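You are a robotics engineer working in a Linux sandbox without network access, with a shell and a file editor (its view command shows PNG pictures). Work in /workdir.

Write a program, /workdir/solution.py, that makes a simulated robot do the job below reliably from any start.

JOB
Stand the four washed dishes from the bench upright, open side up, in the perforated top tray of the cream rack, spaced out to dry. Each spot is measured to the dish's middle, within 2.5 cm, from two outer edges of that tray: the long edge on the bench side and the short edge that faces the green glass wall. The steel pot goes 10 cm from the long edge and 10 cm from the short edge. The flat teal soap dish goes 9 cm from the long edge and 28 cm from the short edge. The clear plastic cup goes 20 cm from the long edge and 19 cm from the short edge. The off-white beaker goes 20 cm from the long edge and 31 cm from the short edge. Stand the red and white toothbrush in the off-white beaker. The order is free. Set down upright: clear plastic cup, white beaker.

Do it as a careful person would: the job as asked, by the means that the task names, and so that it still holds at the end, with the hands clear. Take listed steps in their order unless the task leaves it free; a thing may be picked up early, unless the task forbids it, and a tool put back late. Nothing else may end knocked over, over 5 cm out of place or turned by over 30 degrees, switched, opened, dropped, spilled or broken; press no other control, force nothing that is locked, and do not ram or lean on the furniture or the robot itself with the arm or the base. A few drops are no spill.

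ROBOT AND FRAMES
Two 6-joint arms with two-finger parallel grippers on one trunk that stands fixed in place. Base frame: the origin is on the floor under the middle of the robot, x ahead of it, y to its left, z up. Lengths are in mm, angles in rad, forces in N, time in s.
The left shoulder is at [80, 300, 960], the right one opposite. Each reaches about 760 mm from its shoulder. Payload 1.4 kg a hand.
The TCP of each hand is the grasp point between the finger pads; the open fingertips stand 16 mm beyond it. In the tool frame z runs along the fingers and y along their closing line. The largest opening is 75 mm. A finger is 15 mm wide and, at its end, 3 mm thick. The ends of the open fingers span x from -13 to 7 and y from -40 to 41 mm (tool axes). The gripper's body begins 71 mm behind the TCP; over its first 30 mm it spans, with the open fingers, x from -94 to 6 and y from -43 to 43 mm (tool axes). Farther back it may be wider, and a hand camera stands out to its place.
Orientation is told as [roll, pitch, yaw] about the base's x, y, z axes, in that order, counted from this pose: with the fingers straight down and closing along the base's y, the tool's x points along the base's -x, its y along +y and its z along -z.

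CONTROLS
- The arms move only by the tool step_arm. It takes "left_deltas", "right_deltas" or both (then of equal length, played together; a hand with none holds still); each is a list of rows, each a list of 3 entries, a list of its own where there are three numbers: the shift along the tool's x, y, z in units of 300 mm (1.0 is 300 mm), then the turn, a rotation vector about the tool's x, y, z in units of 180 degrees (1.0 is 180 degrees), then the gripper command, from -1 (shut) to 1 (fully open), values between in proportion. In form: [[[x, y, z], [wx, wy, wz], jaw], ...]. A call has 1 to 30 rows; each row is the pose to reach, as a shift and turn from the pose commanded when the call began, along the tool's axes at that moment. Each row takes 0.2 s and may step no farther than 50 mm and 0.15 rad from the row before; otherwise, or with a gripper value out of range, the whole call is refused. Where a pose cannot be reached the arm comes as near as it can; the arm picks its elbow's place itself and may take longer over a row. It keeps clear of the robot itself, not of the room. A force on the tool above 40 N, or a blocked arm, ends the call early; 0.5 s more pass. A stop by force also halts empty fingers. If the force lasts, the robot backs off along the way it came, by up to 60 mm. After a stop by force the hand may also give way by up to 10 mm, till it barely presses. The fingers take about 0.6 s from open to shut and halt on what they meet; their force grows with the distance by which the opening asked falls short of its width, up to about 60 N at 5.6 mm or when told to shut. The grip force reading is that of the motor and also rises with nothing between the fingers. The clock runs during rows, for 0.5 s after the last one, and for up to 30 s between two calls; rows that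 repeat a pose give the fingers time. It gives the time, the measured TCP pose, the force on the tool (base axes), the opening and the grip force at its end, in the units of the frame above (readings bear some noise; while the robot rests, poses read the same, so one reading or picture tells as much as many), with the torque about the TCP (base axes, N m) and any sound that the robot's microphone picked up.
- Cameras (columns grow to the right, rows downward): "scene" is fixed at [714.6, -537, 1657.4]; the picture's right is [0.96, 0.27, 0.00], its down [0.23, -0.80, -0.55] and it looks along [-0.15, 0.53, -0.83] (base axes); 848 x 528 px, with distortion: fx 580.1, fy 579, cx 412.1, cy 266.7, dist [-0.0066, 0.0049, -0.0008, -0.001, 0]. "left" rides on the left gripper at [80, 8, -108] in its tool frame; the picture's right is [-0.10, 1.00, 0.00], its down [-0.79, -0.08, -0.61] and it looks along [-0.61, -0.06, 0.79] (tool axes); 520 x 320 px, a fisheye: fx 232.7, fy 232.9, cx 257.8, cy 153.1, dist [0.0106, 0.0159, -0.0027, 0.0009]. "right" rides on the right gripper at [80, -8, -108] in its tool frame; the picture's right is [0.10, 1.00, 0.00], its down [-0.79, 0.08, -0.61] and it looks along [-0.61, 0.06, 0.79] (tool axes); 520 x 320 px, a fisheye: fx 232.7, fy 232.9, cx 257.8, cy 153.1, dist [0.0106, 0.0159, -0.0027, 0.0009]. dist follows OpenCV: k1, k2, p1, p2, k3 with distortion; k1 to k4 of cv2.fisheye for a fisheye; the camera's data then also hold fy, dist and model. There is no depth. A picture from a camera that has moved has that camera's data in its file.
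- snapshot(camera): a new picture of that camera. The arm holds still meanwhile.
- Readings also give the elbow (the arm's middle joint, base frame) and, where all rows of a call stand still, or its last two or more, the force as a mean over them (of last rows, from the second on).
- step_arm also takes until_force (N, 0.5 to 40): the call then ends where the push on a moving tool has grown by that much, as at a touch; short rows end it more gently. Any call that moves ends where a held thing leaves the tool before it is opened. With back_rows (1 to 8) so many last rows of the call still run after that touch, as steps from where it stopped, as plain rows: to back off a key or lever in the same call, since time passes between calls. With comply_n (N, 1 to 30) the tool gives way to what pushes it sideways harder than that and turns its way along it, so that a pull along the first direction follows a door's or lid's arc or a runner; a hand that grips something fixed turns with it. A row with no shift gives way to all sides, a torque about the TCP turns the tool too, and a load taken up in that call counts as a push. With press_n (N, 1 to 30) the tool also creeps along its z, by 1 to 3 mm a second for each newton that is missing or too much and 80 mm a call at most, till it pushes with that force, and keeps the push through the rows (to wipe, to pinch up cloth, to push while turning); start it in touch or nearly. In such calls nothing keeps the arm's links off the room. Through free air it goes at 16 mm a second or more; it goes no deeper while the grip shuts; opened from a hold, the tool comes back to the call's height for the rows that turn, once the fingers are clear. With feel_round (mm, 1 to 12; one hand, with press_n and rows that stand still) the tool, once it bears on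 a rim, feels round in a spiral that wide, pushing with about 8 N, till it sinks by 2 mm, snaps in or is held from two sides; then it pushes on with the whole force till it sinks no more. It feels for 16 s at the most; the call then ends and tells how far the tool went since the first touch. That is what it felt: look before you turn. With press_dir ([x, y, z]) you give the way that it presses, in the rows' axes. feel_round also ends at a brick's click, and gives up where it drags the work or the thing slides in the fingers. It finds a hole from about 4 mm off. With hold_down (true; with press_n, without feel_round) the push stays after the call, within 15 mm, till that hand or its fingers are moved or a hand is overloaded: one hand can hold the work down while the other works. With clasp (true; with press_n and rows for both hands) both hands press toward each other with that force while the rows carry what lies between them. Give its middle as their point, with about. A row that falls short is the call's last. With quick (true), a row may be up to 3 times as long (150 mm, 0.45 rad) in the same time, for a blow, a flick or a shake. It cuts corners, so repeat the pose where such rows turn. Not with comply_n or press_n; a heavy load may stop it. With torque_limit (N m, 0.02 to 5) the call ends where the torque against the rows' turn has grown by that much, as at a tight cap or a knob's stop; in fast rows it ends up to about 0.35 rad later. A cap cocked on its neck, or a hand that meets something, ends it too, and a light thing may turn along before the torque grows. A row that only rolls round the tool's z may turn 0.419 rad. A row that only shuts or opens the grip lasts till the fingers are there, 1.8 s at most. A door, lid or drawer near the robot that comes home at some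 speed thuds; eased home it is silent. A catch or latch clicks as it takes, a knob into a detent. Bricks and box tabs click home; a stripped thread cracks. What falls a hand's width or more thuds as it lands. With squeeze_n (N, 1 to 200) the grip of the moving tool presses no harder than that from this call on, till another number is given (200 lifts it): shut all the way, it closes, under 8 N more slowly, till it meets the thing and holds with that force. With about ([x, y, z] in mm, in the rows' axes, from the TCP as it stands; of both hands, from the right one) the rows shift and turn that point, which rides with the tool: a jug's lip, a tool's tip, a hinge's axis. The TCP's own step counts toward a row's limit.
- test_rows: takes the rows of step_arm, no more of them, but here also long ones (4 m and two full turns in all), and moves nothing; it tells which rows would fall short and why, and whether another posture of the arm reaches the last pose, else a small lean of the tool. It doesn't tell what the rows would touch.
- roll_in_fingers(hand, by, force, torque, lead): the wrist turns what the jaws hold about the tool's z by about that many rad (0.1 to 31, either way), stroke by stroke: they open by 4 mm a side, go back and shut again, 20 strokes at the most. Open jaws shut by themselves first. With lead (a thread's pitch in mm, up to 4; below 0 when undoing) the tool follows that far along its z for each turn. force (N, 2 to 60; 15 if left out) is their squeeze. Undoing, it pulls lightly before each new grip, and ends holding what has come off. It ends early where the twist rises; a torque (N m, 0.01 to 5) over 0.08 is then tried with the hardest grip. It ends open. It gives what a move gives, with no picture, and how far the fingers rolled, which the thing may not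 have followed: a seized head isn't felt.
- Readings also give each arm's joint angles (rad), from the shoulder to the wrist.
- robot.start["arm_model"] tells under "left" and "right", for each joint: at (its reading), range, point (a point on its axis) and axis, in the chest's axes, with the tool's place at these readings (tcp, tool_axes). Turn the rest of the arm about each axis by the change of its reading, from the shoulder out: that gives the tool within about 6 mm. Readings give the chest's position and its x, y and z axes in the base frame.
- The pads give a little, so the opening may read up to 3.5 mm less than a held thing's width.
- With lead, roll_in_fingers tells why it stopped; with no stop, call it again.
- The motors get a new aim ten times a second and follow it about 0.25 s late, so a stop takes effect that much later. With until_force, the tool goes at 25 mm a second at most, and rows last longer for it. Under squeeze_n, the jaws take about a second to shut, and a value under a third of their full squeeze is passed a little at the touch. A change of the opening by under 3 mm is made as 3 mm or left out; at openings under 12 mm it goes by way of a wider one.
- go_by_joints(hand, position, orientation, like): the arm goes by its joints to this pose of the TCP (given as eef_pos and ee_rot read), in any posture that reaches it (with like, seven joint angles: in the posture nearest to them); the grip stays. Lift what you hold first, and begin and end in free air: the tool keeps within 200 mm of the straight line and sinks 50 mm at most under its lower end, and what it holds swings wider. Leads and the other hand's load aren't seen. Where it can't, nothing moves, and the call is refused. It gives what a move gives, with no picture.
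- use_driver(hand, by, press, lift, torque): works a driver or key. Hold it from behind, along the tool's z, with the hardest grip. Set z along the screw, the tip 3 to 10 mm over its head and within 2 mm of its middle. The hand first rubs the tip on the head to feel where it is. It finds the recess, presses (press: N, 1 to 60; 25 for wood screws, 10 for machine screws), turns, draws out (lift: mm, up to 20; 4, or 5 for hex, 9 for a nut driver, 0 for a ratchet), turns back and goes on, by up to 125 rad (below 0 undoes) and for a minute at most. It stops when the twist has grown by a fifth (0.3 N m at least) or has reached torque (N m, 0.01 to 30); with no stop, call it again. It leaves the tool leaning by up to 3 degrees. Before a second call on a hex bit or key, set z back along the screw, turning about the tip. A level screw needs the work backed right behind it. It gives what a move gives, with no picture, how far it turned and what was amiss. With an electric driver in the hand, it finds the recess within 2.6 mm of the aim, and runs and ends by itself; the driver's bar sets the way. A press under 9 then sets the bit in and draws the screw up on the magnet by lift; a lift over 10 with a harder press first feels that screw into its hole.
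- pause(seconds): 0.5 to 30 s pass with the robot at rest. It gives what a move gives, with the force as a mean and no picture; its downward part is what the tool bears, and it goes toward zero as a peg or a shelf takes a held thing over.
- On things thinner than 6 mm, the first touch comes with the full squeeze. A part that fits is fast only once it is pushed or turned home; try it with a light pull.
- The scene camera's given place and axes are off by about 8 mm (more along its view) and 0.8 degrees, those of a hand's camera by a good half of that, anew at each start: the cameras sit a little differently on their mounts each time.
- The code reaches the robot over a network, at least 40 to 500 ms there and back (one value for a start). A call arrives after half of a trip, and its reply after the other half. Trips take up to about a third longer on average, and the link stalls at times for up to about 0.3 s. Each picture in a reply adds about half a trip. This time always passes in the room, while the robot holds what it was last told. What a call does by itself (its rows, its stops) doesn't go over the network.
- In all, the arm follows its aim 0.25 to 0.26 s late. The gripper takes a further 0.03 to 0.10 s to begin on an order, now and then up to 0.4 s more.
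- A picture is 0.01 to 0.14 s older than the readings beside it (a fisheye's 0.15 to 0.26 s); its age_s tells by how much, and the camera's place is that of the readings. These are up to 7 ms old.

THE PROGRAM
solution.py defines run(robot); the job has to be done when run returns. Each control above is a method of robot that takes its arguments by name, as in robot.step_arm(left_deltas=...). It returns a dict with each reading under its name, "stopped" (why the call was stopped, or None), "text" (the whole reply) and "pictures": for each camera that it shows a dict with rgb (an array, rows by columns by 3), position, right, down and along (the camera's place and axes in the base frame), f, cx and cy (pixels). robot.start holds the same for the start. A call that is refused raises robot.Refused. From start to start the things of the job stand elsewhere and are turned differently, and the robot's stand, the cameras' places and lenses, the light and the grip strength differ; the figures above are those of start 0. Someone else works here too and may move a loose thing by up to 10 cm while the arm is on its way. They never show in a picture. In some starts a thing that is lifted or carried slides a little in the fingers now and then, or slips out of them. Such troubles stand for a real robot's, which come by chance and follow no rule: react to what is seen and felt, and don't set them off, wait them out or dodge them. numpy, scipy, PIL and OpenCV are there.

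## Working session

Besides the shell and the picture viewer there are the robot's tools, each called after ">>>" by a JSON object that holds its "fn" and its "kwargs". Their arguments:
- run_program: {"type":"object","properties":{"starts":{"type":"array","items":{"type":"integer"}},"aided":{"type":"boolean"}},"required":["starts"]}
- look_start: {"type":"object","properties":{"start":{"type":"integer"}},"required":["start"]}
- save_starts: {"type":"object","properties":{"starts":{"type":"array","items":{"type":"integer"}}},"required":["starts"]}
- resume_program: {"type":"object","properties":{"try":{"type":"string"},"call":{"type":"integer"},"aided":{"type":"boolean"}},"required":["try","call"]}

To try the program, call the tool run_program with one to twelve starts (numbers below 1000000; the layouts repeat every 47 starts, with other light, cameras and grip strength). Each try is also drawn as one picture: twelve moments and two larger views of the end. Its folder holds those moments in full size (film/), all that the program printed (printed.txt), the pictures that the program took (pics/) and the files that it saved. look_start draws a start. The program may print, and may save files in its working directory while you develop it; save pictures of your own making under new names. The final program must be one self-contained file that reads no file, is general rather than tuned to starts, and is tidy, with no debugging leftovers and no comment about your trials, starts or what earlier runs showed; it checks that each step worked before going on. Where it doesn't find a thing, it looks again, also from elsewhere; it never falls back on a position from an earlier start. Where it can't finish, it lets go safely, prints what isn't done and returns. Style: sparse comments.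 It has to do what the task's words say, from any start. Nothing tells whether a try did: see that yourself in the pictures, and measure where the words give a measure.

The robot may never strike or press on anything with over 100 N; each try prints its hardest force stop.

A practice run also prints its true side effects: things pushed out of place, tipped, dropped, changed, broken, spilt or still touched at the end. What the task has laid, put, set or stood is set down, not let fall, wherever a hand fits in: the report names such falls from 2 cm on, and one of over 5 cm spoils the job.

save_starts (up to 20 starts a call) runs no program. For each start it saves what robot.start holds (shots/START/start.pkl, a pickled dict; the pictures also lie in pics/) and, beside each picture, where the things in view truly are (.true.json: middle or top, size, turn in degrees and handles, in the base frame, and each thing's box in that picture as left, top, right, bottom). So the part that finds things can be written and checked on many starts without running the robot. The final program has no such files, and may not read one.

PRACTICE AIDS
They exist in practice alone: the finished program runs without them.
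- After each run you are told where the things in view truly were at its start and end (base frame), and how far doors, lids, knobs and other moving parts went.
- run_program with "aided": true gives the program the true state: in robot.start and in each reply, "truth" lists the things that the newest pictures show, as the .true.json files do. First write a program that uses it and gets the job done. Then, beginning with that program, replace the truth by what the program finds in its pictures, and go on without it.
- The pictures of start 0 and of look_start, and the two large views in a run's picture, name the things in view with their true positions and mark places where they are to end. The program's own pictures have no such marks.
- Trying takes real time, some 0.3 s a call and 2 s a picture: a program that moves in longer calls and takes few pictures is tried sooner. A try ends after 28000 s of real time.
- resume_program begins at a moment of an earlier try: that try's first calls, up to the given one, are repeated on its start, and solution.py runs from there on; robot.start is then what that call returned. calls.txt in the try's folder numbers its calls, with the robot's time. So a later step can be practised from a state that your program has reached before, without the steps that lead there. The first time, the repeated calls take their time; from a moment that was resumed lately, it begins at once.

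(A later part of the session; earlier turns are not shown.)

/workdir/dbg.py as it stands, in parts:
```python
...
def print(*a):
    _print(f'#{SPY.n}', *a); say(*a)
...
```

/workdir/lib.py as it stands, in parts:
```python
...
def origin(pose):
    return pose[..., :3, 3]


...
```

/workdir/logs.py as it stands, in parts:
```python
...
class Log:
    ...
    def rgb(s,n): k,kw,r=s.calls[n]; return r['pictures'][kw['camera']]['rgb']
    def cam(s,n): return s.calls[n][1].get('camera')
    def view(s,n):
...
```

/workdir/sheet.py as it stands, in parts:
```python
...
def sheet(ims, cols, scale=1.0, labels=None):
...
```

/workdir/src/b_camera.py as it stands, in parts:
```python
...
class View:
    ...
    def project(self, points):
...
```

```bash
cd /workdir && cat src/g_grasps.py src/h_calibration.py
```

```text
# ---------------------------------------------------------------- choosing a grasp

BACK_OFF = 55.0


# Ways to take a thing. In its frame: the tool on arrival, and once the shutting fingers have lined the thing up.
# A grasp that is not firm only serves to draw a far thing nearer.
Grasps = collections.namedtuple("Grasps", "arrival shut opening width cost firm", defaults=[True])
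Plan = collections.namedtuple("Plan", "cost thing arm arrival held opening width firm")


def leaning(tilt, depth):
    """The tool leaning toward -x, with the lowest corner of its fingertips this far below the origin."""
    return shift(-8 * np.sin(tilt), 0, TIP * np.cos(tilt) + 7 * abs(np.sin(tilt)) - depth) @ turn(Y, -tilt) @ FINGERS_DOWN


def brush_grasps():
    along, tilt, askew, flip = grid([-70, -50, -35, 10], np.radians(np.arange(-50, 51, 5)),
                                    np.radians(np.arange(-30, 31, 10)), [0, np.pi]).T
    at = shift(along, 0, 0) @ turn(Z, flip)
    return Grasps(at @ turn(Z, askew) @ leaning(tilt, 0), at @ leaning(tilt, 0), 34, 6,
                  12 * askew ** 2 + abs(along + 35) / 20)


def outside_grasps(tub, shortfalls, firm):
    yaw, tilt, depth, short = grid(np.radians(np.arange(0, 360, 10)), np.radians(np.arange(-70, 76, 5)), [22, 13], shortfalls).T
    poses = backed_off(shift(0, 0, tub.height - depth) @ turn(Z, yaw) @ turn(Y, -tilt) @ FINGERS_DOWN, short)
    return Grasps(poses, poses, OPEN, 2 * tub.radius(tub.height - 10),
                  tilt ** 2 + (22 - depth) / 6 + (short - 4) ** 2 / 12, firm)


def rim_grasps(tub):
    index, tilt, askew, flip = grid(np.arange(36), np.radians(np.arange(-60, 61, 10)),
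                                    np.radians(np.arange(0, 51, 10) if tub.height < tub.size else [0]), [0, np.pi]).T
    depth = min(tub.height - 6, 0.42 * tub.size)
    points, outward = (part[index.astype(int)] for part in
                       tub.ring(36, tub.radius(tub.height - depth / 2) - tub.lip / 2, tub.height - depth / 2))
    wall = shift(points) @ turn(Z, np.arctan2(outward[:, Y], outward[:, X]) - np.pi / 2) @ turn(X, -tub.flare)
    hand = turn(Z, flip) @ leaning(tilt, depth / 2)
    corner = (not tub.is_round) * abs(outward[:, X] * outward[:, Y])
    lever = norm(points[:, :2]) / 40 + abs(np.cross(points, outward)[:, Z]) / 10
    return Grasps(wall @ turn(X, -askew) @ hand, wall @ hand, 20 + depth, tub.lip,
                  1.5 * tilt ** 2 + 10 * askew + 12 * corner + lever + 3 * (tub.size < OPEN / 2))


def grasps(thing):
    if thing is BRUSH:
        return [brush_grasps()]
    if thing.size > OPEN / 2:
        return [rim_grasps(thing)]
    return [outside_grasps(thing, [4, 8, 12], True), rim_grasps(thing), outside_grasps(thing, [16, 20, 24], False)]


def goal_pose(thing, tray):
    return tray @ shift(TRAY_HALF[X] - thing.spot[0], thing.spot[1] - TRAY_HALF[Y], 0)


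def destinations(thing, tray, things):
    """Poses in which the thing may be let go, the poses just before them, and their costs."""
    yaws = np.radians(np.arange(0, 360, 10))
    if thing is not BRUSH:
        poses = goal_pose(thing, tray) @ turn(Z, yaws)
        return poses, shift(0, 0, 22) @ poses, 0 * yaws
    yaw, lean, spin = grid(yaws[::3], np.radians([8, 18]), yaws[::2]).T
    over = things[BEAKER] @ turn(Z, yaw)
    upright = turn(Y, np.pi / 2 + lean) @ turn(X, spin) @ shift(-87, 0, -BRUSH.axis_z)
    return (over @ shift(-42 * np.tan(lean), 0, 5) @ upright, over @ shift(0, 0, BEAKER.height + 18) @ upright,
            4 * (0.32 - lean))


def hand_cost(arm, tools, gap, tray, things, extra=None):
    """For each row of tool poses: a cost that grows as joints near their limits and the hand nears things."""
    q = solve_joints(arm.side, tools)
    margin = arm.margin(q).min(1)
    cost = np.where(margin > 0.02, np.maximum(0.25 - margin, 0) * 12, np.inf)
    for part in np.array_split(np.flatnonzero(margin > 0.02), 1 + len(q) // 400):
        room = clearance(arm_balls(arm.side, q[part], gap), tray, things, sink=30).min(1, initial=60)
        if extra:
            room = np.minimum(room, extra(part))
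        cost[part] += np.where(room > 3, np.maximum(22 - room, 0) ** 2 / 40, np.inf)
    return cost


def backed_off(tool, distance):
    return tool @ shift(0, 0, -np.asarray(distance, float))


def pick_costs(arm, thing, pose, arrival, opening, tray, others):
    tools = backed_off((pose @ arrival)[:, None], [0, 15, 35, BACK_OFF])

    def round_thing(part):
        balls = placed(inverse(pose) @ tools[part], hand_balls(arm.side, opening))
        return 3 * (thing.distance(balls[..., :3], hollow=True) - balls[..., 3]).min((1, 2))

    return hand_cost(arm, tools, opening, tray, others, round_thing)


def place_costs(arm, thing, held, opening, tray, others):
    """The destinations' costs for a thing that sits in the hand like this."""
    ends, overs, costs = destinations(thing, tray, others)
    final = ends @ inverse(held)
    tools = np.stack([final, overs @ inverse(held), backed_off(final, 25), backed_off(final, BACK_OFF)], 1)
    beside = {other: pose for other, pose in others.items() if thing is not BRUSH or other is not BEAKER}

    def round_load(part):
        return 10 + clearance(placed(ends[part], thing.balls), tray, beside, sink=40)

    return costs + hand_cost(arm, tools, opening, tray, others, round_load)


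def choose_grasp(arms, thing, tray, things):
    """The cheapest plan for taking the thing to its place, or None."""
    others = {other: pose for other, pose in things.items() if other is not thing}
    best, bound = None, np.inf
    for ways, arm in itertools.product(grasps(thing), arms):
        costs = ways.cost + pick_costs(arm, thing, things[thing], ways.arrival, ways.opening, tray, others)
        for i in np.argsort(costs)[:60]:
            if costs[i] >= bound:
                break
            held = inverse(ways.shut[i])
            cost = costs[i] + (place_costs(arm, thing, held, ways.opening, tray, others).min() if ways.firm else 5)
            if cost < bound:
                best, bound = Plan(cost, thing, arm, ways.arrival[i], held, ways.opening, ways.width, ways.firm), cost
    return best


# ---------------------------------------------------------------- calibration

ERROR_SPREAD = np.r_[[0.035] * 6, [0.001] * 3, 3, 3, 6, [0.007] * 3]
USUAL_ERRORS = np.r_[[0] * 6, [0.001] * 3, [0] * 6]


def viewpoints(arm, tray):
    """Postures from which the hand's camera sees the tray well, each as unlike the earlier ones as can be."""
    q = np.random.default_rng(1).uniform([-1.2, -0.7, 0.7, 0, -1, -1.7], [1.2, 1, 2.6, 1.35, 1, 1.7], (60000, 6))
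    camera = forward(arm.side, q) @ arm.mount
    middle = origin(inverse(camera) @ tray)
    reach = norm(middle)
    q = q[(middle @ [0, -0.3, 0.954] > 0.95 * reach) & (reach < 350) & (camera[:, Z, 3] - TRAY_Z > 0.66 * reach)]
    q = q[clearance(arm_balls(arm.side, q, OPEN), tray, UNSEEN) > 35]
    apart = 1 / norm(q - np.median(q, 0))
    for count in range(len(q)):
        chosen = q[apart.argmax()]
        yield chosen
        distance = norm((q - chosen) * [2, 2, 2, 1, 1, 0.6])
        apart = np.minimum(apart, distance) if count else distance


def adjust(arms, tray, sights):
    """Fit the arms' errors and the tray's pose to the cameras' poses over the tray; gives that pose."""
    spread = np.r_[15, 15, 0.02, ERROR_SPREAD, ERROR_SPREAD]
    usual = np.r_[0, 0, 0, USUAL_ERRORS, USUAL_ERRORS]

    def moved(values):
        return tray @ shift(values[0], values[1], 0) @ turn(Z, values[2])

    def misfit(values):
        parts = [(values - usual) / spread]
        for arm, errors in zip(arms, values[3:].reshape(2, -1)):
            mount = arm.given_mount @ twist(errors[9:])
            parts.append((apply(inverse(mount), PADS) - arm.pads_in_view).ravel() / 0.6)
            if sights[arm]:
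                q, seen = map(np.array, zip(*sights[arm]))
                camera = forward(arm.side, q + joint_errors(arm.side, q, errors)) @ mount
                parts.append((untwist(inverse(moved(values) @ seen) @ camera) / np.repeat([1.3, 0.0045], 3)).ravel())
        return np.concatenate(parts)

    values = least_squares(misfit, np.r_[0, 0, 0, arms[0].errors, arms[1].errors], loss="soft_l1", f_scale=2,
                           x_scale=spread, ftol=1e-4).x
    arms[0].errors, arms[1].errors = values[3:].reshape(2, -1)
    return moved(values)
```

```bash
cd /workdir && cat src/i_job.py; cat build.py; cat dbg.py; cat verb.py; cat logs.py
```

```text
# ---------------------------------------------------------------- the job

class Job:
    def __init__(self, robot):
        self.robot = robot
        self.arms = [Arm(robot, "left", 1), Arm(robot, "right", -1)]
        self.scene = self.without_arms(View(robot.start["pictures"]["scene"]))
        self.tray = find_tray(self.scene)
        self.things = {}

    def without_arms(self, view):
        for arm in self.arms:
            view.hide(arm_balls(arm.side, arm.joints, arm.gap, upper_arm=True), 8)
        return view

    def look(self):
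        view = View(self.robot.snapshot(camera="scene")["pictures"]["scene"]).at(self.scene.pose)
        return self.without_arms(view)

    def others(self, thing=None):
        known = {other: pose for other, pose in self.things.items() if other is not thing}
        return known if self.things else UNSEEN

    def park(self, arm):
        """Draw the arm aside, to where it hides least of the tray and the bench."""
        area = apply(self.tray, grid(np.arange(-130, 480, 20), np.arange(-300, 440, 20), [0, 50]))
        postures = np.array([(arm.side * swing, *rest, 0, 0) for swing in (0.6, 0.9, 1.2)
                             for rest in ((-0.1, 1.75, 1.1), (-0.5, 2.15, 0.9))])
        blank = copy.copy(self.scene)

        def hidden(q):
            blank.clear = np.ones_like(self.scene.clear)
            return (~blank.hide(arm_balls(arm.side, q, OPEN, upper_arm=True), 8).sees(area)).sum() + 20 * abs(q[0])

        goal = min(postures, key=hidden)
        if abs(goal - arm.aim).max() > 0.1:
            arm.follow(route(arm, goal, self.tray, self.others()))

    def calibrate(self):
        for arm in self.arms:
            arm.follow([arm.aim - [0, 0.35, 0, 0, 0, 0]])
            self.park(arm)
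        first, sights = self.tray, {arm: [] for arm in self.arms}
        for arm in self.arms:
            for q in itertools.islice(viewpoints(arm, self.tray), 14):
                arm.follow(route(arm, q, self.tray, UNSEEN))
                view = arm.look()
                found = register(view, self.tray)
                if found:
                    sights[arm].append((view.joints, found[0]))
                    self.tray = adjust(self.arms, first, sights)
                if len(sights[arm]) == 7:
                    break
            self.park(arm)
        self.scene = self.look()
        self.scene.pose = self.tray @ register(self.scene, self.scene.pose @ inverse(register(self.scene, first)[0]))[0]

    def survey(self):
        view = self.look()
        view.bench = bench_colour(view, self.tray)
        for thing in (DISH, BEAKER, POT, BRUSH, CUP):
            if thing not in self.done:
                results = search(view, thing, tint_map(view, thing), bench_cells(self.tray))
                self.things[thing] = results[0][1] if results else self.things[thing]
            if thing is not BRUSH:
                view.hide_thing(thing, self.things[thing])

    def travel(self, arm, tool, load=None):
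        things = self.others(load and load[0])
        path = route(arm, solve_joints(arm.side, tool), self.tray, things, load, 20 if load else 30)
        arm.follow(path[:18], 22 if load else 36)
        arm.follow(path[18:], 20 if load else 30)

    def pick(self, plan):
        arm, thing = plan.arm, plan.thing
        arm.opening = plan.opening
        self.travel(arm, backed_off(self.things[thing] @ plan.arrival, BACK_OFF))
        for distance in (30, 12):
            found = fit([arm.look()], thing, self.things[thing], (5, 5, 2, 0, 0, 0 if thing.is_round else 0.04))
            if found.quality < 0.22:
                raise Setback(f"the {thing.name} is not where it was")
            self.things[thing] = found.pose
            tool = found.pose @ plan.arrival
            arm.glide(backed_off(tool, distance))
        if thing is BRUSH:
            arm.touch_down(tool, 7)
        else:
            arm.settle()
            arm.glide(tool, 5)
            arm.settle(3)
        arm.grip(0, squeeze_n=thing.squeeze)
        if abs(arm.gap - plan.width) > 8:
            raise Setback(f"the fingers missed the {thing.name}")
        arm.stay()
        arm.glide(shift(0, 0, 20) @ backed_off(arm.tool, 10), 6, correct=False)
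        arm.settle(5)
        held = self.in_hand(plan, plan.held)
        if held is None:
            arm.glide(tool, 6)
            raise Setback(f"the {thing.name} is not in the hand")
        return held

    def in_hand(self, plan, held):
        view = plan.arm.look()
        found = max((fit([view], plan.thing, view.tool @ held, scale * np.array([4, 1.5, 4, 0.06, 0.08, 0.06]), pivot=view.tool)
                     for scale in (1, 2.5)), key=lambda found: found.quality)
        return inverse(view.tool) @ found.pose if found.quality > 0.22 else None

    def place(self, plan, held):
        thing, others = plan.thing, self.others(plan.thing)
        ends, overs, _ = destinations(thing, self.tray, others)
        costs = place_costs(plan.arm, thing, held, plan.opening, self.tray, others)
        if not np.isfinite(costs.min()):
            raise Setback("no place")
        self.set_down(plan, held, ends[costs.argmin()], overs[costs.argmin()])

    def draw_nearer(self, plan, held):
        thing = plan.thing
        way = (self.things[thing] @ plan.arrival)[:3, Z] * [-1, -1, 0]
        ends = shift(np.outer([45, 35, 25, 15], way)) @ self.things[thing]
        room = clearance(placed(ends, thing.balls), self.tray, self.others(thing), sink=30)
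        end = ends[np.minimum(room, 10).argmax()]
        self.set_down(plan, held, end, shift(0, 0, 15) @ end)

    def set_down(self, plan, held, end, over):
        arm, thing = plan.arm, plan.thing
        self.travel(arm, over @ inverse(held), (thing, held))
        now = self.in_hand(plan, held)
        now = held if now is None else now
        if thing.is_round:
            now = now @ turn(Z, -heading(inverse(held) @ now))
        arm.glide(over @ inverse(now))
        if thing is BRUSH:
            arm.settle()
            arm.glide(shift(0, 0, 40) @ end @ inverse(now), 10)
        arm.touch_down(end @ inverse(now), 10.5)
        self.things[thing] = arm.tool @ now
        arm.grip(plan.opening, rows=4)
        arm.glide(backed_off(arm.tool, 25))
        arm.glide(backed_off(forward(arm.side, arm.aim), BACK_OFF - 25))
        view = arm.look()
        if thing is not BRUSH:
            self.things[thing] = fit([view], thing, end, (8, 8, 2, 0, 0, 0 if thing.is_round else 0.1)).pose

    def work(self):
        self.done = set()
        self.calibrate()
        for thing in THINGS:
            for attempt in range(4):
                self.survey()
                plan = choose_grasp(self.arms, thing, self.tray, self.things)
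                if plan is None:
                    break
                try:
                    if plan.firm:
                        self.place(plan, self.pick(plan))
                        self.done.add(thing)
                    else:
                        self.draw_nearer(plan, self.pick(plan))
                except Setback as setback:
                    print(setback)
                    plan.arm.look()
                    plan.arm.grip(plan.opening, rows=4)
                    plan.arm.glide(backed_off(plan.arm.tool, 30))
                self.park(plan.arm)
                if thing in self.done:
                    break
        self.survey()


def run(robot):
    Job(robot).work()
import glob,sys
def source(extra=()):
    return ''.join(open(f).read() for f in sorted(glob.glob('/workdir/src/*.py'))+list(extra))
if __name__=='__main__':
    open('/workdir/lib.py','w').write(source())
    open('/workdir/solution.py','w').write(source(sys.argv[1:]).rstrip()+'\n')


# ================= DEBUG
import pickle, time, traceback
np.set_printoptions(precision=1, suppress=True, linewidth=200)
LOG = []
SEEN = {}; STATE = {}
class Spy:
    def __init__(s, r): s.r = r; s.start = r.start; s.n = 0; s.pics = 0; s.note(r.start)
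    def note(s, out):
        for t in out.get('truth') or []: SEEN[t['name'].split()[-1]] = t
    def __getattr__(s, k):
        def f(**kw):
            out = getattr(s.r, k)(**kw); s.n += 1; s.note(out)
            LOG.append((s.n, k, kw, {a: b for a, b in out.items() if a != 'arm_model'}))
            if k == 'snapshot' and 'JOB' in globals(): STATE[s.n] = {KEYS[t]: p for t, p in JOB.things.items() if t in KEYS}
            if out.get('stopped'): print('STOPPED', out['stopped'])
            extra = [l for l in out['text'].split('\n') if l and not l.startswith(('time_s', 'left', 'right', 'chest'))]
            if extra and k != 'snapshot': say('TEXT', extra[:3])
            return out
        return f
def wrap(owner, name, after):
    get = (lambda: globals()[name]) if owner is None else (lambda: getattr(owner, name))
    inner = get()
    def f(*a, **k):
        t = time.time(); r = inner(*a, **k); after(r, time.time() - t, *a, **k); return r
    if owner is None: globals()[name] = f
    else: setattr(owner, name, f)
def d6(p): e = untwist(p); return np.r_[e[:3], np.degrees(e[3:])]
def miss(arm): return arm.miss
KEYS = {POT: 'pot', DISH: 'dish', CUP: 'cup', BEAKER: 'beaker', BRUSH: 'toothbrush'}
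def versus(thing, pose):
    t = SEEN.get(KEYS[thing]); tr = SEEN.get('tray')
    if not t or not tr: return ''
    true = shift(tr['top']) @ turn(Z, np.radians(tr['yaw'] + 90))
    mid = [0, 3, 5.] if thing is BRUSH else [0, 0, thing.height / 2]
    return f"err {apply(inverse(JOB.tray) @ pose, np.array([mid]))[0] - apply(inverse(true), np.array([t['centre']], float))[0]} tilt {t['tilt']}/{np.degrees(np.arccos(abs(pose[2, 0 if thing is BRUSH else 2]))):.0f}"
OUT = open('dbg.txt', 'w'); _print = print
def print(*a):
    _print(f'#{SPY.n}', *a); say(*a)
def say(*a): _print(f'#{SPY.n}', *a, file=OUT, flush=True)
VERBOSE = globals().get('VERBOSE', 1)
def _send(r, t, arm, aims, *a, **k):
    if VERBOSE > 1: say('   send', len(aims), 'miss', miss(arm), 'F', arm.reading[arm.name + '_wrist_force'], 'gap', arm.gap)
wrap(Arm, 'send', _send)
wrap(Arm, 'touch_down', lambda r, t, arm, tool, b: say('down', origin(arm.tool) - origin(tool)))
wrap(Arm, 'grip', lambda r, t, arm, o, *a, **k: say('grip', o, 'gap', arm.gap, 'F', arm.reading[arm.name + '_finger_force'], 'miss', miss(arm)))
def _fit(r, t, views, thing, pose, spread, tints=None, **k):
    if thing in KEYS and views[0].fisheye and not tints:
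        say('fit', thing.name, f'q {r[1]:.2f} seen {r[2]}', 'moved', d6(inverse(pose) @ r[0]), versus(thing, r[0]))
        FITS.append((SPY.n, KEYS[thing], [v.pose for v in views], pose, tuple(r), views[0].tool))
FITS = []
wrap(None, 'fit', _fit)
wrap(None, 'choose_grasp', lambda r, t, arms, thing, tray, things: say('PLAN', thing.name, r and (r.arm.name, f'cost {r.cost:.1f} tilt {np.degrees(np.arccos(-(things[thing] @ r.arrival)[2, 2])):.0f} askew {norm(d6(r.held @ r.arrival)[3:]):.0f}', origin(r.arrival).round().tolist())))
wrap(Job, 'calibrate', lambda r, t, job: say('CAL', f'{t:.0f}s', origin(job.tray), np.degrees(heading(job.tray)).round(1), SEEN.get('tray'), [(np.degrees(a.errors[:6]), a.errors[6:9] * 1000, a.errors[9:12]) for a in job.arms]))
wrap(Job, 'survey', lambda r, t, job, *a, **k: say('SURVEY', [(KEYS[th], origin(inverse(job.tray) @ p).round().tolist(), versus(th, p)) for th, p in job.things.items() if th in KEYS]))
def run(robot):
    global SPY, JOB
    SPY = Spy(robot); t = time.time()
    try:
        JOB = Job(SPY); JOB.work()
    except Exception:
        print(traceback.format_exc())
    print('time', time.time() - t, 'cpu', time.process_time(), 'calls', SPY.n)
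    pickle.dump(dict(log=LOG, state=STATE, mounts=[a.given_mount for a in JOB.arms], fits=FITS, tray=JOB.tray, scene=JOB.scene.pose, errors=[a.errors for a in JOB.arms], start=dict(robot.start)), open('log.pkl', 'wb'))
VERBOSE = 2
from t_id import *
from t_dims import KEY
import glob
class Log:
    def __init__(s,run):
        s.run=run; s.L=L=pickle.load(open(f'runs/{run}/log.pkl','rb')); s.tray=L['tray']; s.calls={n:(k,kw,r) for n,k,kw,r in L['log']}
        s.truths={}; seen={}; s.reads={}; last=L['start']
        for t in L['start'].get('truth') or []: seen[t['name'].split()[-1]]=t
        for n,k,kw,r in L['log']:
            for t in r.get('truth') or []: seen[t['name'].split()[-1]]=t
            if 'left_eef_pos' in r: last=r
            s.truths[n]=dict(seen); s.reads[n]=last
    def rgb(s,n): k,kw,r=s.calls[n]; return r['pictures'][kw['camera']]['rgb']
    def cam(s,n): return s.calls[n][1].get('camera')
    def view(s,n):
        h=s.cam(n); v=View(s.calls[n][2]['pictures'][h]); r=s.reads[n]
        if h=='scene':
            v.pose=s.L['scene']
            for i,(a,side) in enumerate((('left',1),('right',-1))):
                q=solve_joints(side,pose_of(r,a)); v.hide(arm_balls(side,q+joint_errors(side,q,s.L['errors'][i]),r[a+'_finger_gap'],True),8)
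            return v
        i=int(h=='right'); side=1-2*i; e=s.L['errors'][i]; m=s.L['mounts'][i]
        q=solve_joints(side,v.pose@inverse(m)); v.tool=forward(side,q+joint_errors(side,q,e)); v.pose=v.tool@m@twist(e[9:]); v.gap=r[h+'_finger_gap']
        return v.hide(placed(v.tool,hand_balls(side,v.gap,camera=False)),.5)
    def gauge(s,n):
        tr=s.truths[1]['tray']; return s.tray@inverse(shift(tr['top'])@turn(Z,np.radians(tr['yaw']+90)))
    def centre(s,n,k): return apply(s.gauge(n),np.array([s.truths[n][k]['centre']],float))[0]
    def fits(s): return s.L['fits']
def overlay(v,rgb,items,half=None,sc=2,dim=True):
    im=cv2.resize(rgb[...,::-1],None,fx=sc,fy=sc,interpolation=cv2.INTER_CUBIC); pts=[]
    if dim:
        m=cv2.resize(v.clear,None,fx=sc,fy=sc,interpolation=0); im[cv2.morphologyEx(m,cv2.MORPH_GRADIENT,np.ones((2,2),np.uint8))>0]=(255,128,0)
    for (th,p),c in zip(items,[(0,255,0),(255,0,255),(0,255,255),(0,0,255),(255,255,0)]):
        P=v.project(apply(p,th.outline(origin(inverse(p)@v.pose))[0].reshape(-1,3))); pts.append(P)
        for u in P: cv2.circle(im,tuple(((u+.5)*sc-.5).round().astype(int).tolist()),1,c,-1)
    if half: c=np.clip((pts[0].min(0)+pts[0].max(0))/2,half,np.array(rgb.shape[1::-1])-half); return cv2.getRectSubPix(im,(int(2*half[0]*sc),int(2*half[1]*sc)),tuple((c*sc).tolist()))
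    return im
def showfits(specs,cols=3,half=(110,100),sc=2):
    ims=[];lab=[]
    for run,n,*j in specs:
        g=Log(run); f=[f for f in g.fits() if f[0]==n][j[0] if j else 0]; ims.append(overlay(g.view(n),g.rgb(n),[(KEY[f[1]],f[4][0])],half,sc)); lab.append(f'{run[9:]}#{n} q{f[4][1]:.2f}')
    cv2.imwrite('v/a.png',sheet(ims,cols,labels=lab))
```

```bash
cd /workdir; cat t_id.py t_pres.py t_search.py t_plan.py; ls; ls runs
```

```text
from t_tray import *
import pickle
from sheet import sheet
np.set_printoptions(precision=2)
def pose_of(d,h):
    p=shift(d[h+'_eef_pos']); p[:3,:3]=Rotation.from_euler('xyz',d[h+'_ee_rot']).as_matrix(); return p@FINGERS_DOWN
def jac(side,q):
    T=forward(side,q); D=forward(side,q+1e-5*np.eye(6))
    return np.c_[(origin(D)-origin(T))/1000,Rotation.from_matrix(D[:,:3,:3]@T[:3,:3].T).as_rotvec()].T/1e-5
def series(run,h):
    L=pickle.load(open(f'runs/{run}/log.pkl','rb')); side=1 if h=='left' else -1
    cmd=pose_of(L['start'],h); out=[]
    for n,k,kw,r in L['log']:
        if k!='step_arm' or h+'_deltas' not in kw: continue
        rows=np.array([np.r_[np.array(a)*300,np.array(b)*np.pi] for a,b,_ in kw[h+'_deltas']])
        P=cmd@twist(rows); cmd=P[-1]; q=q_of(side,r[h+'_joint angles'])
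        out.append(dict(n=n,P=P,c=solve_joints(side,P),q=q,qp=solve_joints(side,pose_of(r,h)),tau=jac(side,q).T@np.r_[r[h+'_wrist_force'],r[h+'_moment']],gap=r[h+'_finger_gap'],t=r['time_s']))
    return side,out
def scat(x,y,c,xr,yr,title,W=230):
    im=np.full((W,W,3),255,np.uint8)
    cv2.line(im,(W//2,0),(W//2,W),(200,200,200)); cv2.line(im,(0,W//2),(W,W//2),(200,200,200))
    for a,b,k in zip(x,y,c): cv2.circle(im,(int(W/2*(1+np.clip(a/xr,-.98,.98))),int(W/2*(1-np.clip(b/yr,-.98,.98)))),2,(int(255*k),0,int(255*(1-k))),-1)
    cv2.putText(im,f'{title} x{xr} y{yr}',(2,12),0,.4,(0,0,0)); cv2.rectangle(im,(0,0),(W-1,W-1),(0,0,0)); return im
if __name__=='__main__':
    ims=[]
    for k,h in enumerate(['left','right']):
        side,S=series(sys.argv[1],h)
        e=np.degrees([s['c'][-1]-s['q'] for s in S]); tau=np.array([s['tau'] for s in S]); el=np.clip(np.array([s['q'][2] for s in S])-.5,0,1)
        print('qp-q',np.degrees([s['qp']-s['q'] for s in S]).std(0))
        dq=np.degrees(np.diff([S[0]['q']]+[s['q'] for s in S],axis=0))
        ims+=[scat(e[:,j],tau[:,j],el,1.5,[2,2,2,.3,.3,.3][j],f'{h[0]}{j} tau/(c-q)') for j in range(6)]
        ims+=[scat(dq[:,j],e[:,j],el,2,1.5,f'{h[0]}{j} (c-q)/dq') for j in range(6)]
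    cv2.imwrite('v/a.png',sheet(ims,6))
import lib
from logs import *
import os
def cases():
    if os.path.exists('/tmp/cases.pkl'): return pickle.load(open('/tmp/cases.pkl','rb'))
    out=[]
    for run in sorted(glob.glob('runs/011_*')):
        g=Log(run[5:]); done=set()
        for n,k,vp,guess,r,tool in g.fits():
            if n in done: continue
            done.add(n); th=KEY[k]; t=g.truths[n][k]
            if g.view(n).gap<th.size*0+20 or abs(guess[2,2]-1)>1e-6 or (k in('cup','beaker') and g.view(n).gap<70 and g.view(n).gap>40): continue
            mid=np.array([0,3,5.]) if th is BRUSH else np.array([0,0,th.height/2])
            if norm(apply(guess,mid[None])[0]-g.centre(n,k))>14: continue
            others={KEY[a]:p for a,p in g.L['state'][n].items() if a!=k}
            v=g.view(n).facing(apply(guess,th.anchor[None])[0],g.tray,others)
            out.append((run[14:],n,k,v,guess,g.centre(n,k)-(apply(guess,mid[None])[0]-origin(guess)),g.tray))
    pickle.dump(out,open('/tmp/cases.pkl','wb')); return out
def bench(fitter,step=2):
    R={k:[[],[],[]] for k in KEY}; rng=np.random.default_rng(0)
    for run,n,k,v,guess,true,tray in cases()[::step]:
        th=KEY[k]; sp=(3.5,3.5,3.5,0,0,0 if th.is_round else .04)
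        f=fitter([v],th,guess,sp); R[k][0].append(f.quality); R[k][2].append(origin(f.pose)-true)
        for j in range(2):
            a=rng.uniform(0,6.3); f=fitter([v],th,shift(np.array([np.cos(a),np.sin(a),0])*rng.uniform(25,70))@guess,sp)
            if f.seen>8: R[k][1].append(f.quality)
        v.edge_maps.clear()
    for k,(a,b,e) in R.items():
        a,b=np.array(a),np.array(b); print(f'{k:10s} n{len(a)} present',np.percentile(a,[0,10,50]),'absent',np.percentile(b,[50,90,100]),'d',((a.mean()-b.mean())/np.hypot(a.std(),b.std())).round(2),'err',np.mean(e,0).round(1),np.std(e,0).round(1))
if __name__=='__main__':
    t=time.time(); print(len(cases())); bench(fit); print(time.time()-t)
from t_dims import *
np.set_printoptions(precision=2)
from sheet import sheet
ims=[];lab=[]
def show(v,rgb,items,c,half=60,sc=2.5):
    im=cv2.resize(rgb[...,::-1],None,fx=sc,fy=sc,interpolation=cv2.INTER_CUBIC)
    for th,p in items:
        for u in v.project(apply(p,th.outline(origin(inverse(p)@v.pose))[0].reshape(-1,3))): cv2.circle(im,tuple(((u+.5)*sc-.5).round().astype(int).tolist()),1,(0,255,0),-1)
    return cv2.getRectSubPix(im,(int(2*half*sc),)*2,tuple((v.project(c[None])[0]*sc).tolist()))
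R={k:[] for k in KEY}; t=time.time()
for s in range(int(sys.argv[1]),int(sys.argv[2])):
    (s,v,tr,T),=prep([s]); v.bench=bench_colour(v,tr)
    for k,th in KEY.items():
        true=truth(T,k)
        if v.sees(apply(true,th.balls[:,:3])).mean()<.8: continue
        r=search(v,th,tint_map(v,th),bench_cells(tr))
        if not r: print(s,k,'none'); continue
        if k in('pot','beaker','dish'): v0=copy.copy(v); v.hide_thing(th,r[0][1])
        e=untwist(inverse(true)@r[0][1]); a=0 if th.is_round else np.degrees(e[5]); a=(a+90)%180-90 if k=='dish' else a
        d=origin(inverse(tr)@r[0][1])-origin(inverse(tr)@true)
        false=max([m for m,p in r if norm(origin(p)-origin(true))>30]+[0])
        R[k].append((d[0],d[1],a,r[0][0],false))
        if norm(d)>3.5 or abs(a)>3 or r[0][0]<false+.1:
            print(s,k,np.array(R[k][-1])); ims.append(show(v,load(s)[0]['pictures']['scene']['rgb'],[(th,r[0][1])],origin(true))); lab.append(s)
for k in R:
    a=np.array(R[k]); print(k,'mean',a.mean(0),'sd',a.std(0),'min merit',np.sort(a[:,3])[:4],'max false',np.sort(a[:,4])[-4:])
print(time.time()-t)
if ims: cv2.imwrite('v/a.png',sheet(ims[:18],6,labels=lab))
from t_dims import *
class R:
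    def __init__(s,d): s.start=d
def setup(s):
    d,T=load(s); r=R(d); arms=[Arm(r,'left',1),Arm(r,'right',-1)]
    tray=shift(T['tray']['top'])@turn(Z,np.radians(T['tray']['yaw']+90))
    return arms,tray,{th:truth(T,k) for k,th in KEY.items()}
if __name__=='__main__':
  order=[KEY[k] for k in sys.argv[2].split(',')]
  for s in eval(sys.argv[1]):
    arms,tray,things=setup(s); out=f'{s:2d} {origin(tray)[:2]}'; t=time.time()
    for th in order:
        b=choose_grasp(arms,th,tray,things)
        if b is None: out+=f' | {th.name[-4:]} NONE            '
        else:
            tool=things[th]@b.arrival; ask=np.degrees(norm(untwist(b.held@b.arrival)[3:]))
            out+=f' | {th.name[-4:]} {b.arm.name[0]} c{b.cost:4.1f} t{np.degrees(np.arccos(-tool[2,2])):2.0f} a{ask:2.0f} {b.arrival[0,3] if th is BRUSH else b.width:3.0f}'
        if th is BRUSH: things[th]=destinations(th,tray,things)[0][0]
        else: things[th]=goal_pose(th,tray)
    print(out,f'{time.time()-t:.1f}s',flush=True)
an1.pkl
an1.py
an2.py
an3.py
an4.py
an5.py
build.py
cal.pkl
cams.pkl
dbg.py
geo.py
ik.py
kin.py
lat.py
lib.py
lib_old.py
logs.py
pics
runs
sheet.py
shots
solution.py
src
start0
t_24.py
t_cal.py
t_cal2.py
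t_dims.py
t_dims2.py
t_dish.py
t_dish2.py
t_fake.py
t_fing.py
t_fing2.py
t_fr.py
t_fr2.py
t_id.py
t_id2.py
t_order.py
t_plan.py
t_pres.py
t_search.py
t_tray.py
t_vp.py
v
verb.py
x_fric.py
004_start0
005_start12
005_start6
006_start0
008_start3
009_start3
010_start0
010_start17
010_start24
010_start34
010_start6
010_start8
011_start1
011_start105
011_start148
011_start17
011_start190
011_start233
011_start24
011_start6
011_start60
011_start77
```

View /workdir/start0/pics/000_scene.png

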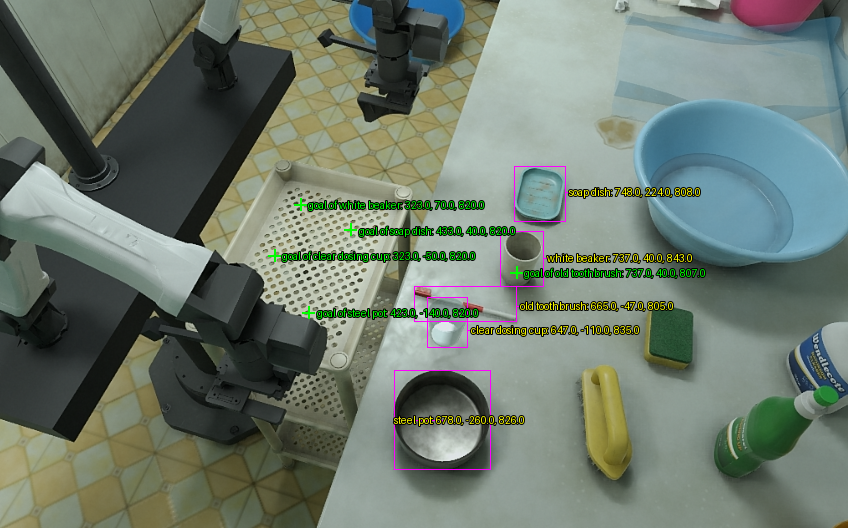

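```bash
cd /workdir && cat t_dims.py t_tray.py | head -60; cat > /tmp/a.py <<'E'
import sys; sys.path.insert(0,'/workdir')
from logs import *
ims=[];lab=[]
for run in sorted(glob.glob('runs/011_*')):
    g=Log(run[5:])
    for n,(k,kw,r) in g.calls.items():
        if r.get('stopped'): print(run,n,r['stopped'])
    n=max(n for n in g.calls if g.cam(n)=='scene'); v=g.view(n)
    c=v.project(origin(g.tray)[None]+[0,0,30])[0]
    ims.append(cv2.getRectSubPix(cv2.resize(g.rgb(n)[...,::-1],None,fx=1.5,fy=1.5,interpolation=cv2.INTER_CUBIC),(380,380),tuple((c*1.5).tolist()))); lab.append(run[14:])
cv2.imwrite('v/a.png',sheet(ims,4,labels=lab))
E
python3 /tmp/a.py
```

```text
from t_tray import *
import pickle
KEY={'pot':POT,'beaker':BEAKER,'dish':DISH,'cup':CUP,'toothbrush':BRUSH}
def truth(T,k):
    tyaw=np.radians(T['tray']['yaw']+90); c=T[k]['centre']
    p=shift(c[0],c[1],800)@turn(Z,np.radians(T[k]['yaw']+90) if k in('dish','toothbrush') else 0)
    return p@shift(0,-3,0) if k=='toothbrush' else p
def prep(starts):
    out=[]
    for s in starts:
        d,T=load(s); v=scene(d); true=shift(T['tray']['top'])@turn(Z,np.radians(T['tray']['yaw']+90))
        r=register(v,find_tray(v)); v.pose=true@r[0]; out.append((s,v,true,T))
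    return out
if __name__=='__main__':
    D=prep(range(47)); pickle.dump(D,open('/tmp/D.pkl','wb'))
    for k,th in KEY.items():
        rows=[]
        for s,v,tr,T in D:
            P=apply(tr,grid(np.arange(175,450,8),np.arange(-320,400,8),[-20])); P=P[v.sees(P)]
            ref=np.median(v.sample(v.channels,v.project(P)),0)
            b=apply(truth(T,k),th.body); b=b[v.sees(b)]
            if len(b)<5: continue
            c=v.sample(cv2.GaussianBlur(v.channels,(0,0),1.),v.project(b))-ref
            rows.append(np.percentile(c,[15,50,85],axis=0).T.ravel())
        rows=np.array(rows); np.set_printoptions(precision=2); print(k,'L15 50 85 | warm | green'); print(np.percentile(rows,[0,10,50,90,100],axis=0))
    rows=[]
    for s,v,tr,T in D:
        P=apply(tr,grid(np.arange(175,450,3),np.arange(-320,400,3),[-20])); P=P[v.sees(P)]
        for k,th in KEY.items(): P=P[norm(P-origin(truth(T,k)))>th.size+60]
        c=v.sample(cv2.GaussianBlur(v.channels,(0,0),1.),v.project(P)); rows.append(np.percentile(c-np.median(c,0),[2,15,85,98],axis=0).T.ravel())
    print('bench'); print(np.percentile(rows,[0,10,50,90,100],axis=0))
from lib import *
from geo import load
import time,sys
np.set_printoptions(precision=1,suppress=True,linewidth=200)
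def q_of(side,j): return np.array([-side*j[0],j[1],j[3],j[4],side*(j[5]-np.pi/2),-side*j[6]])
def scene(d):
    v=View(d['pictures']['scene'])
    for h,side in [('left',1),('right',-1)]: v.hide(arm_balls(side,q_of(side,d[h+'_joint angles']),75,True),8)
    return v
if __name__=='__main__':
  o=[];t=time.time()
  for s in range(47):
    d,T=load(s); v=scene(d)
    tr=find_tray(v); true=shift(T['tray']['top'])@turn(Z,np.radians(T['tray']['yaw']+90))
    if tr is None: print(s,None); continue
    e=untwist(inverse(true)@tr); r=register(v,tr); c=true@r[0]
    px=v.at(c).project(np.array([T[k]['centre'] for k in ['pot','beaker']]))
    o.append((s,*e[:2],np.degrees(e[5]),r[1]))
    if s in (0,12,27): cv2.imwrite(f'v/m{s}.png',(d['pictures']['scene']['rgb'][...,::-1]*(.5+.5*v.clear[...,None])).astype(np.uint8))
  o=np.array(o); print(o[:,1:].T, time.time()-t)
runs/011_start190 174 stopped in row 5 (right hand): the held thing left the tool; the commanded pose is now the measured one
```

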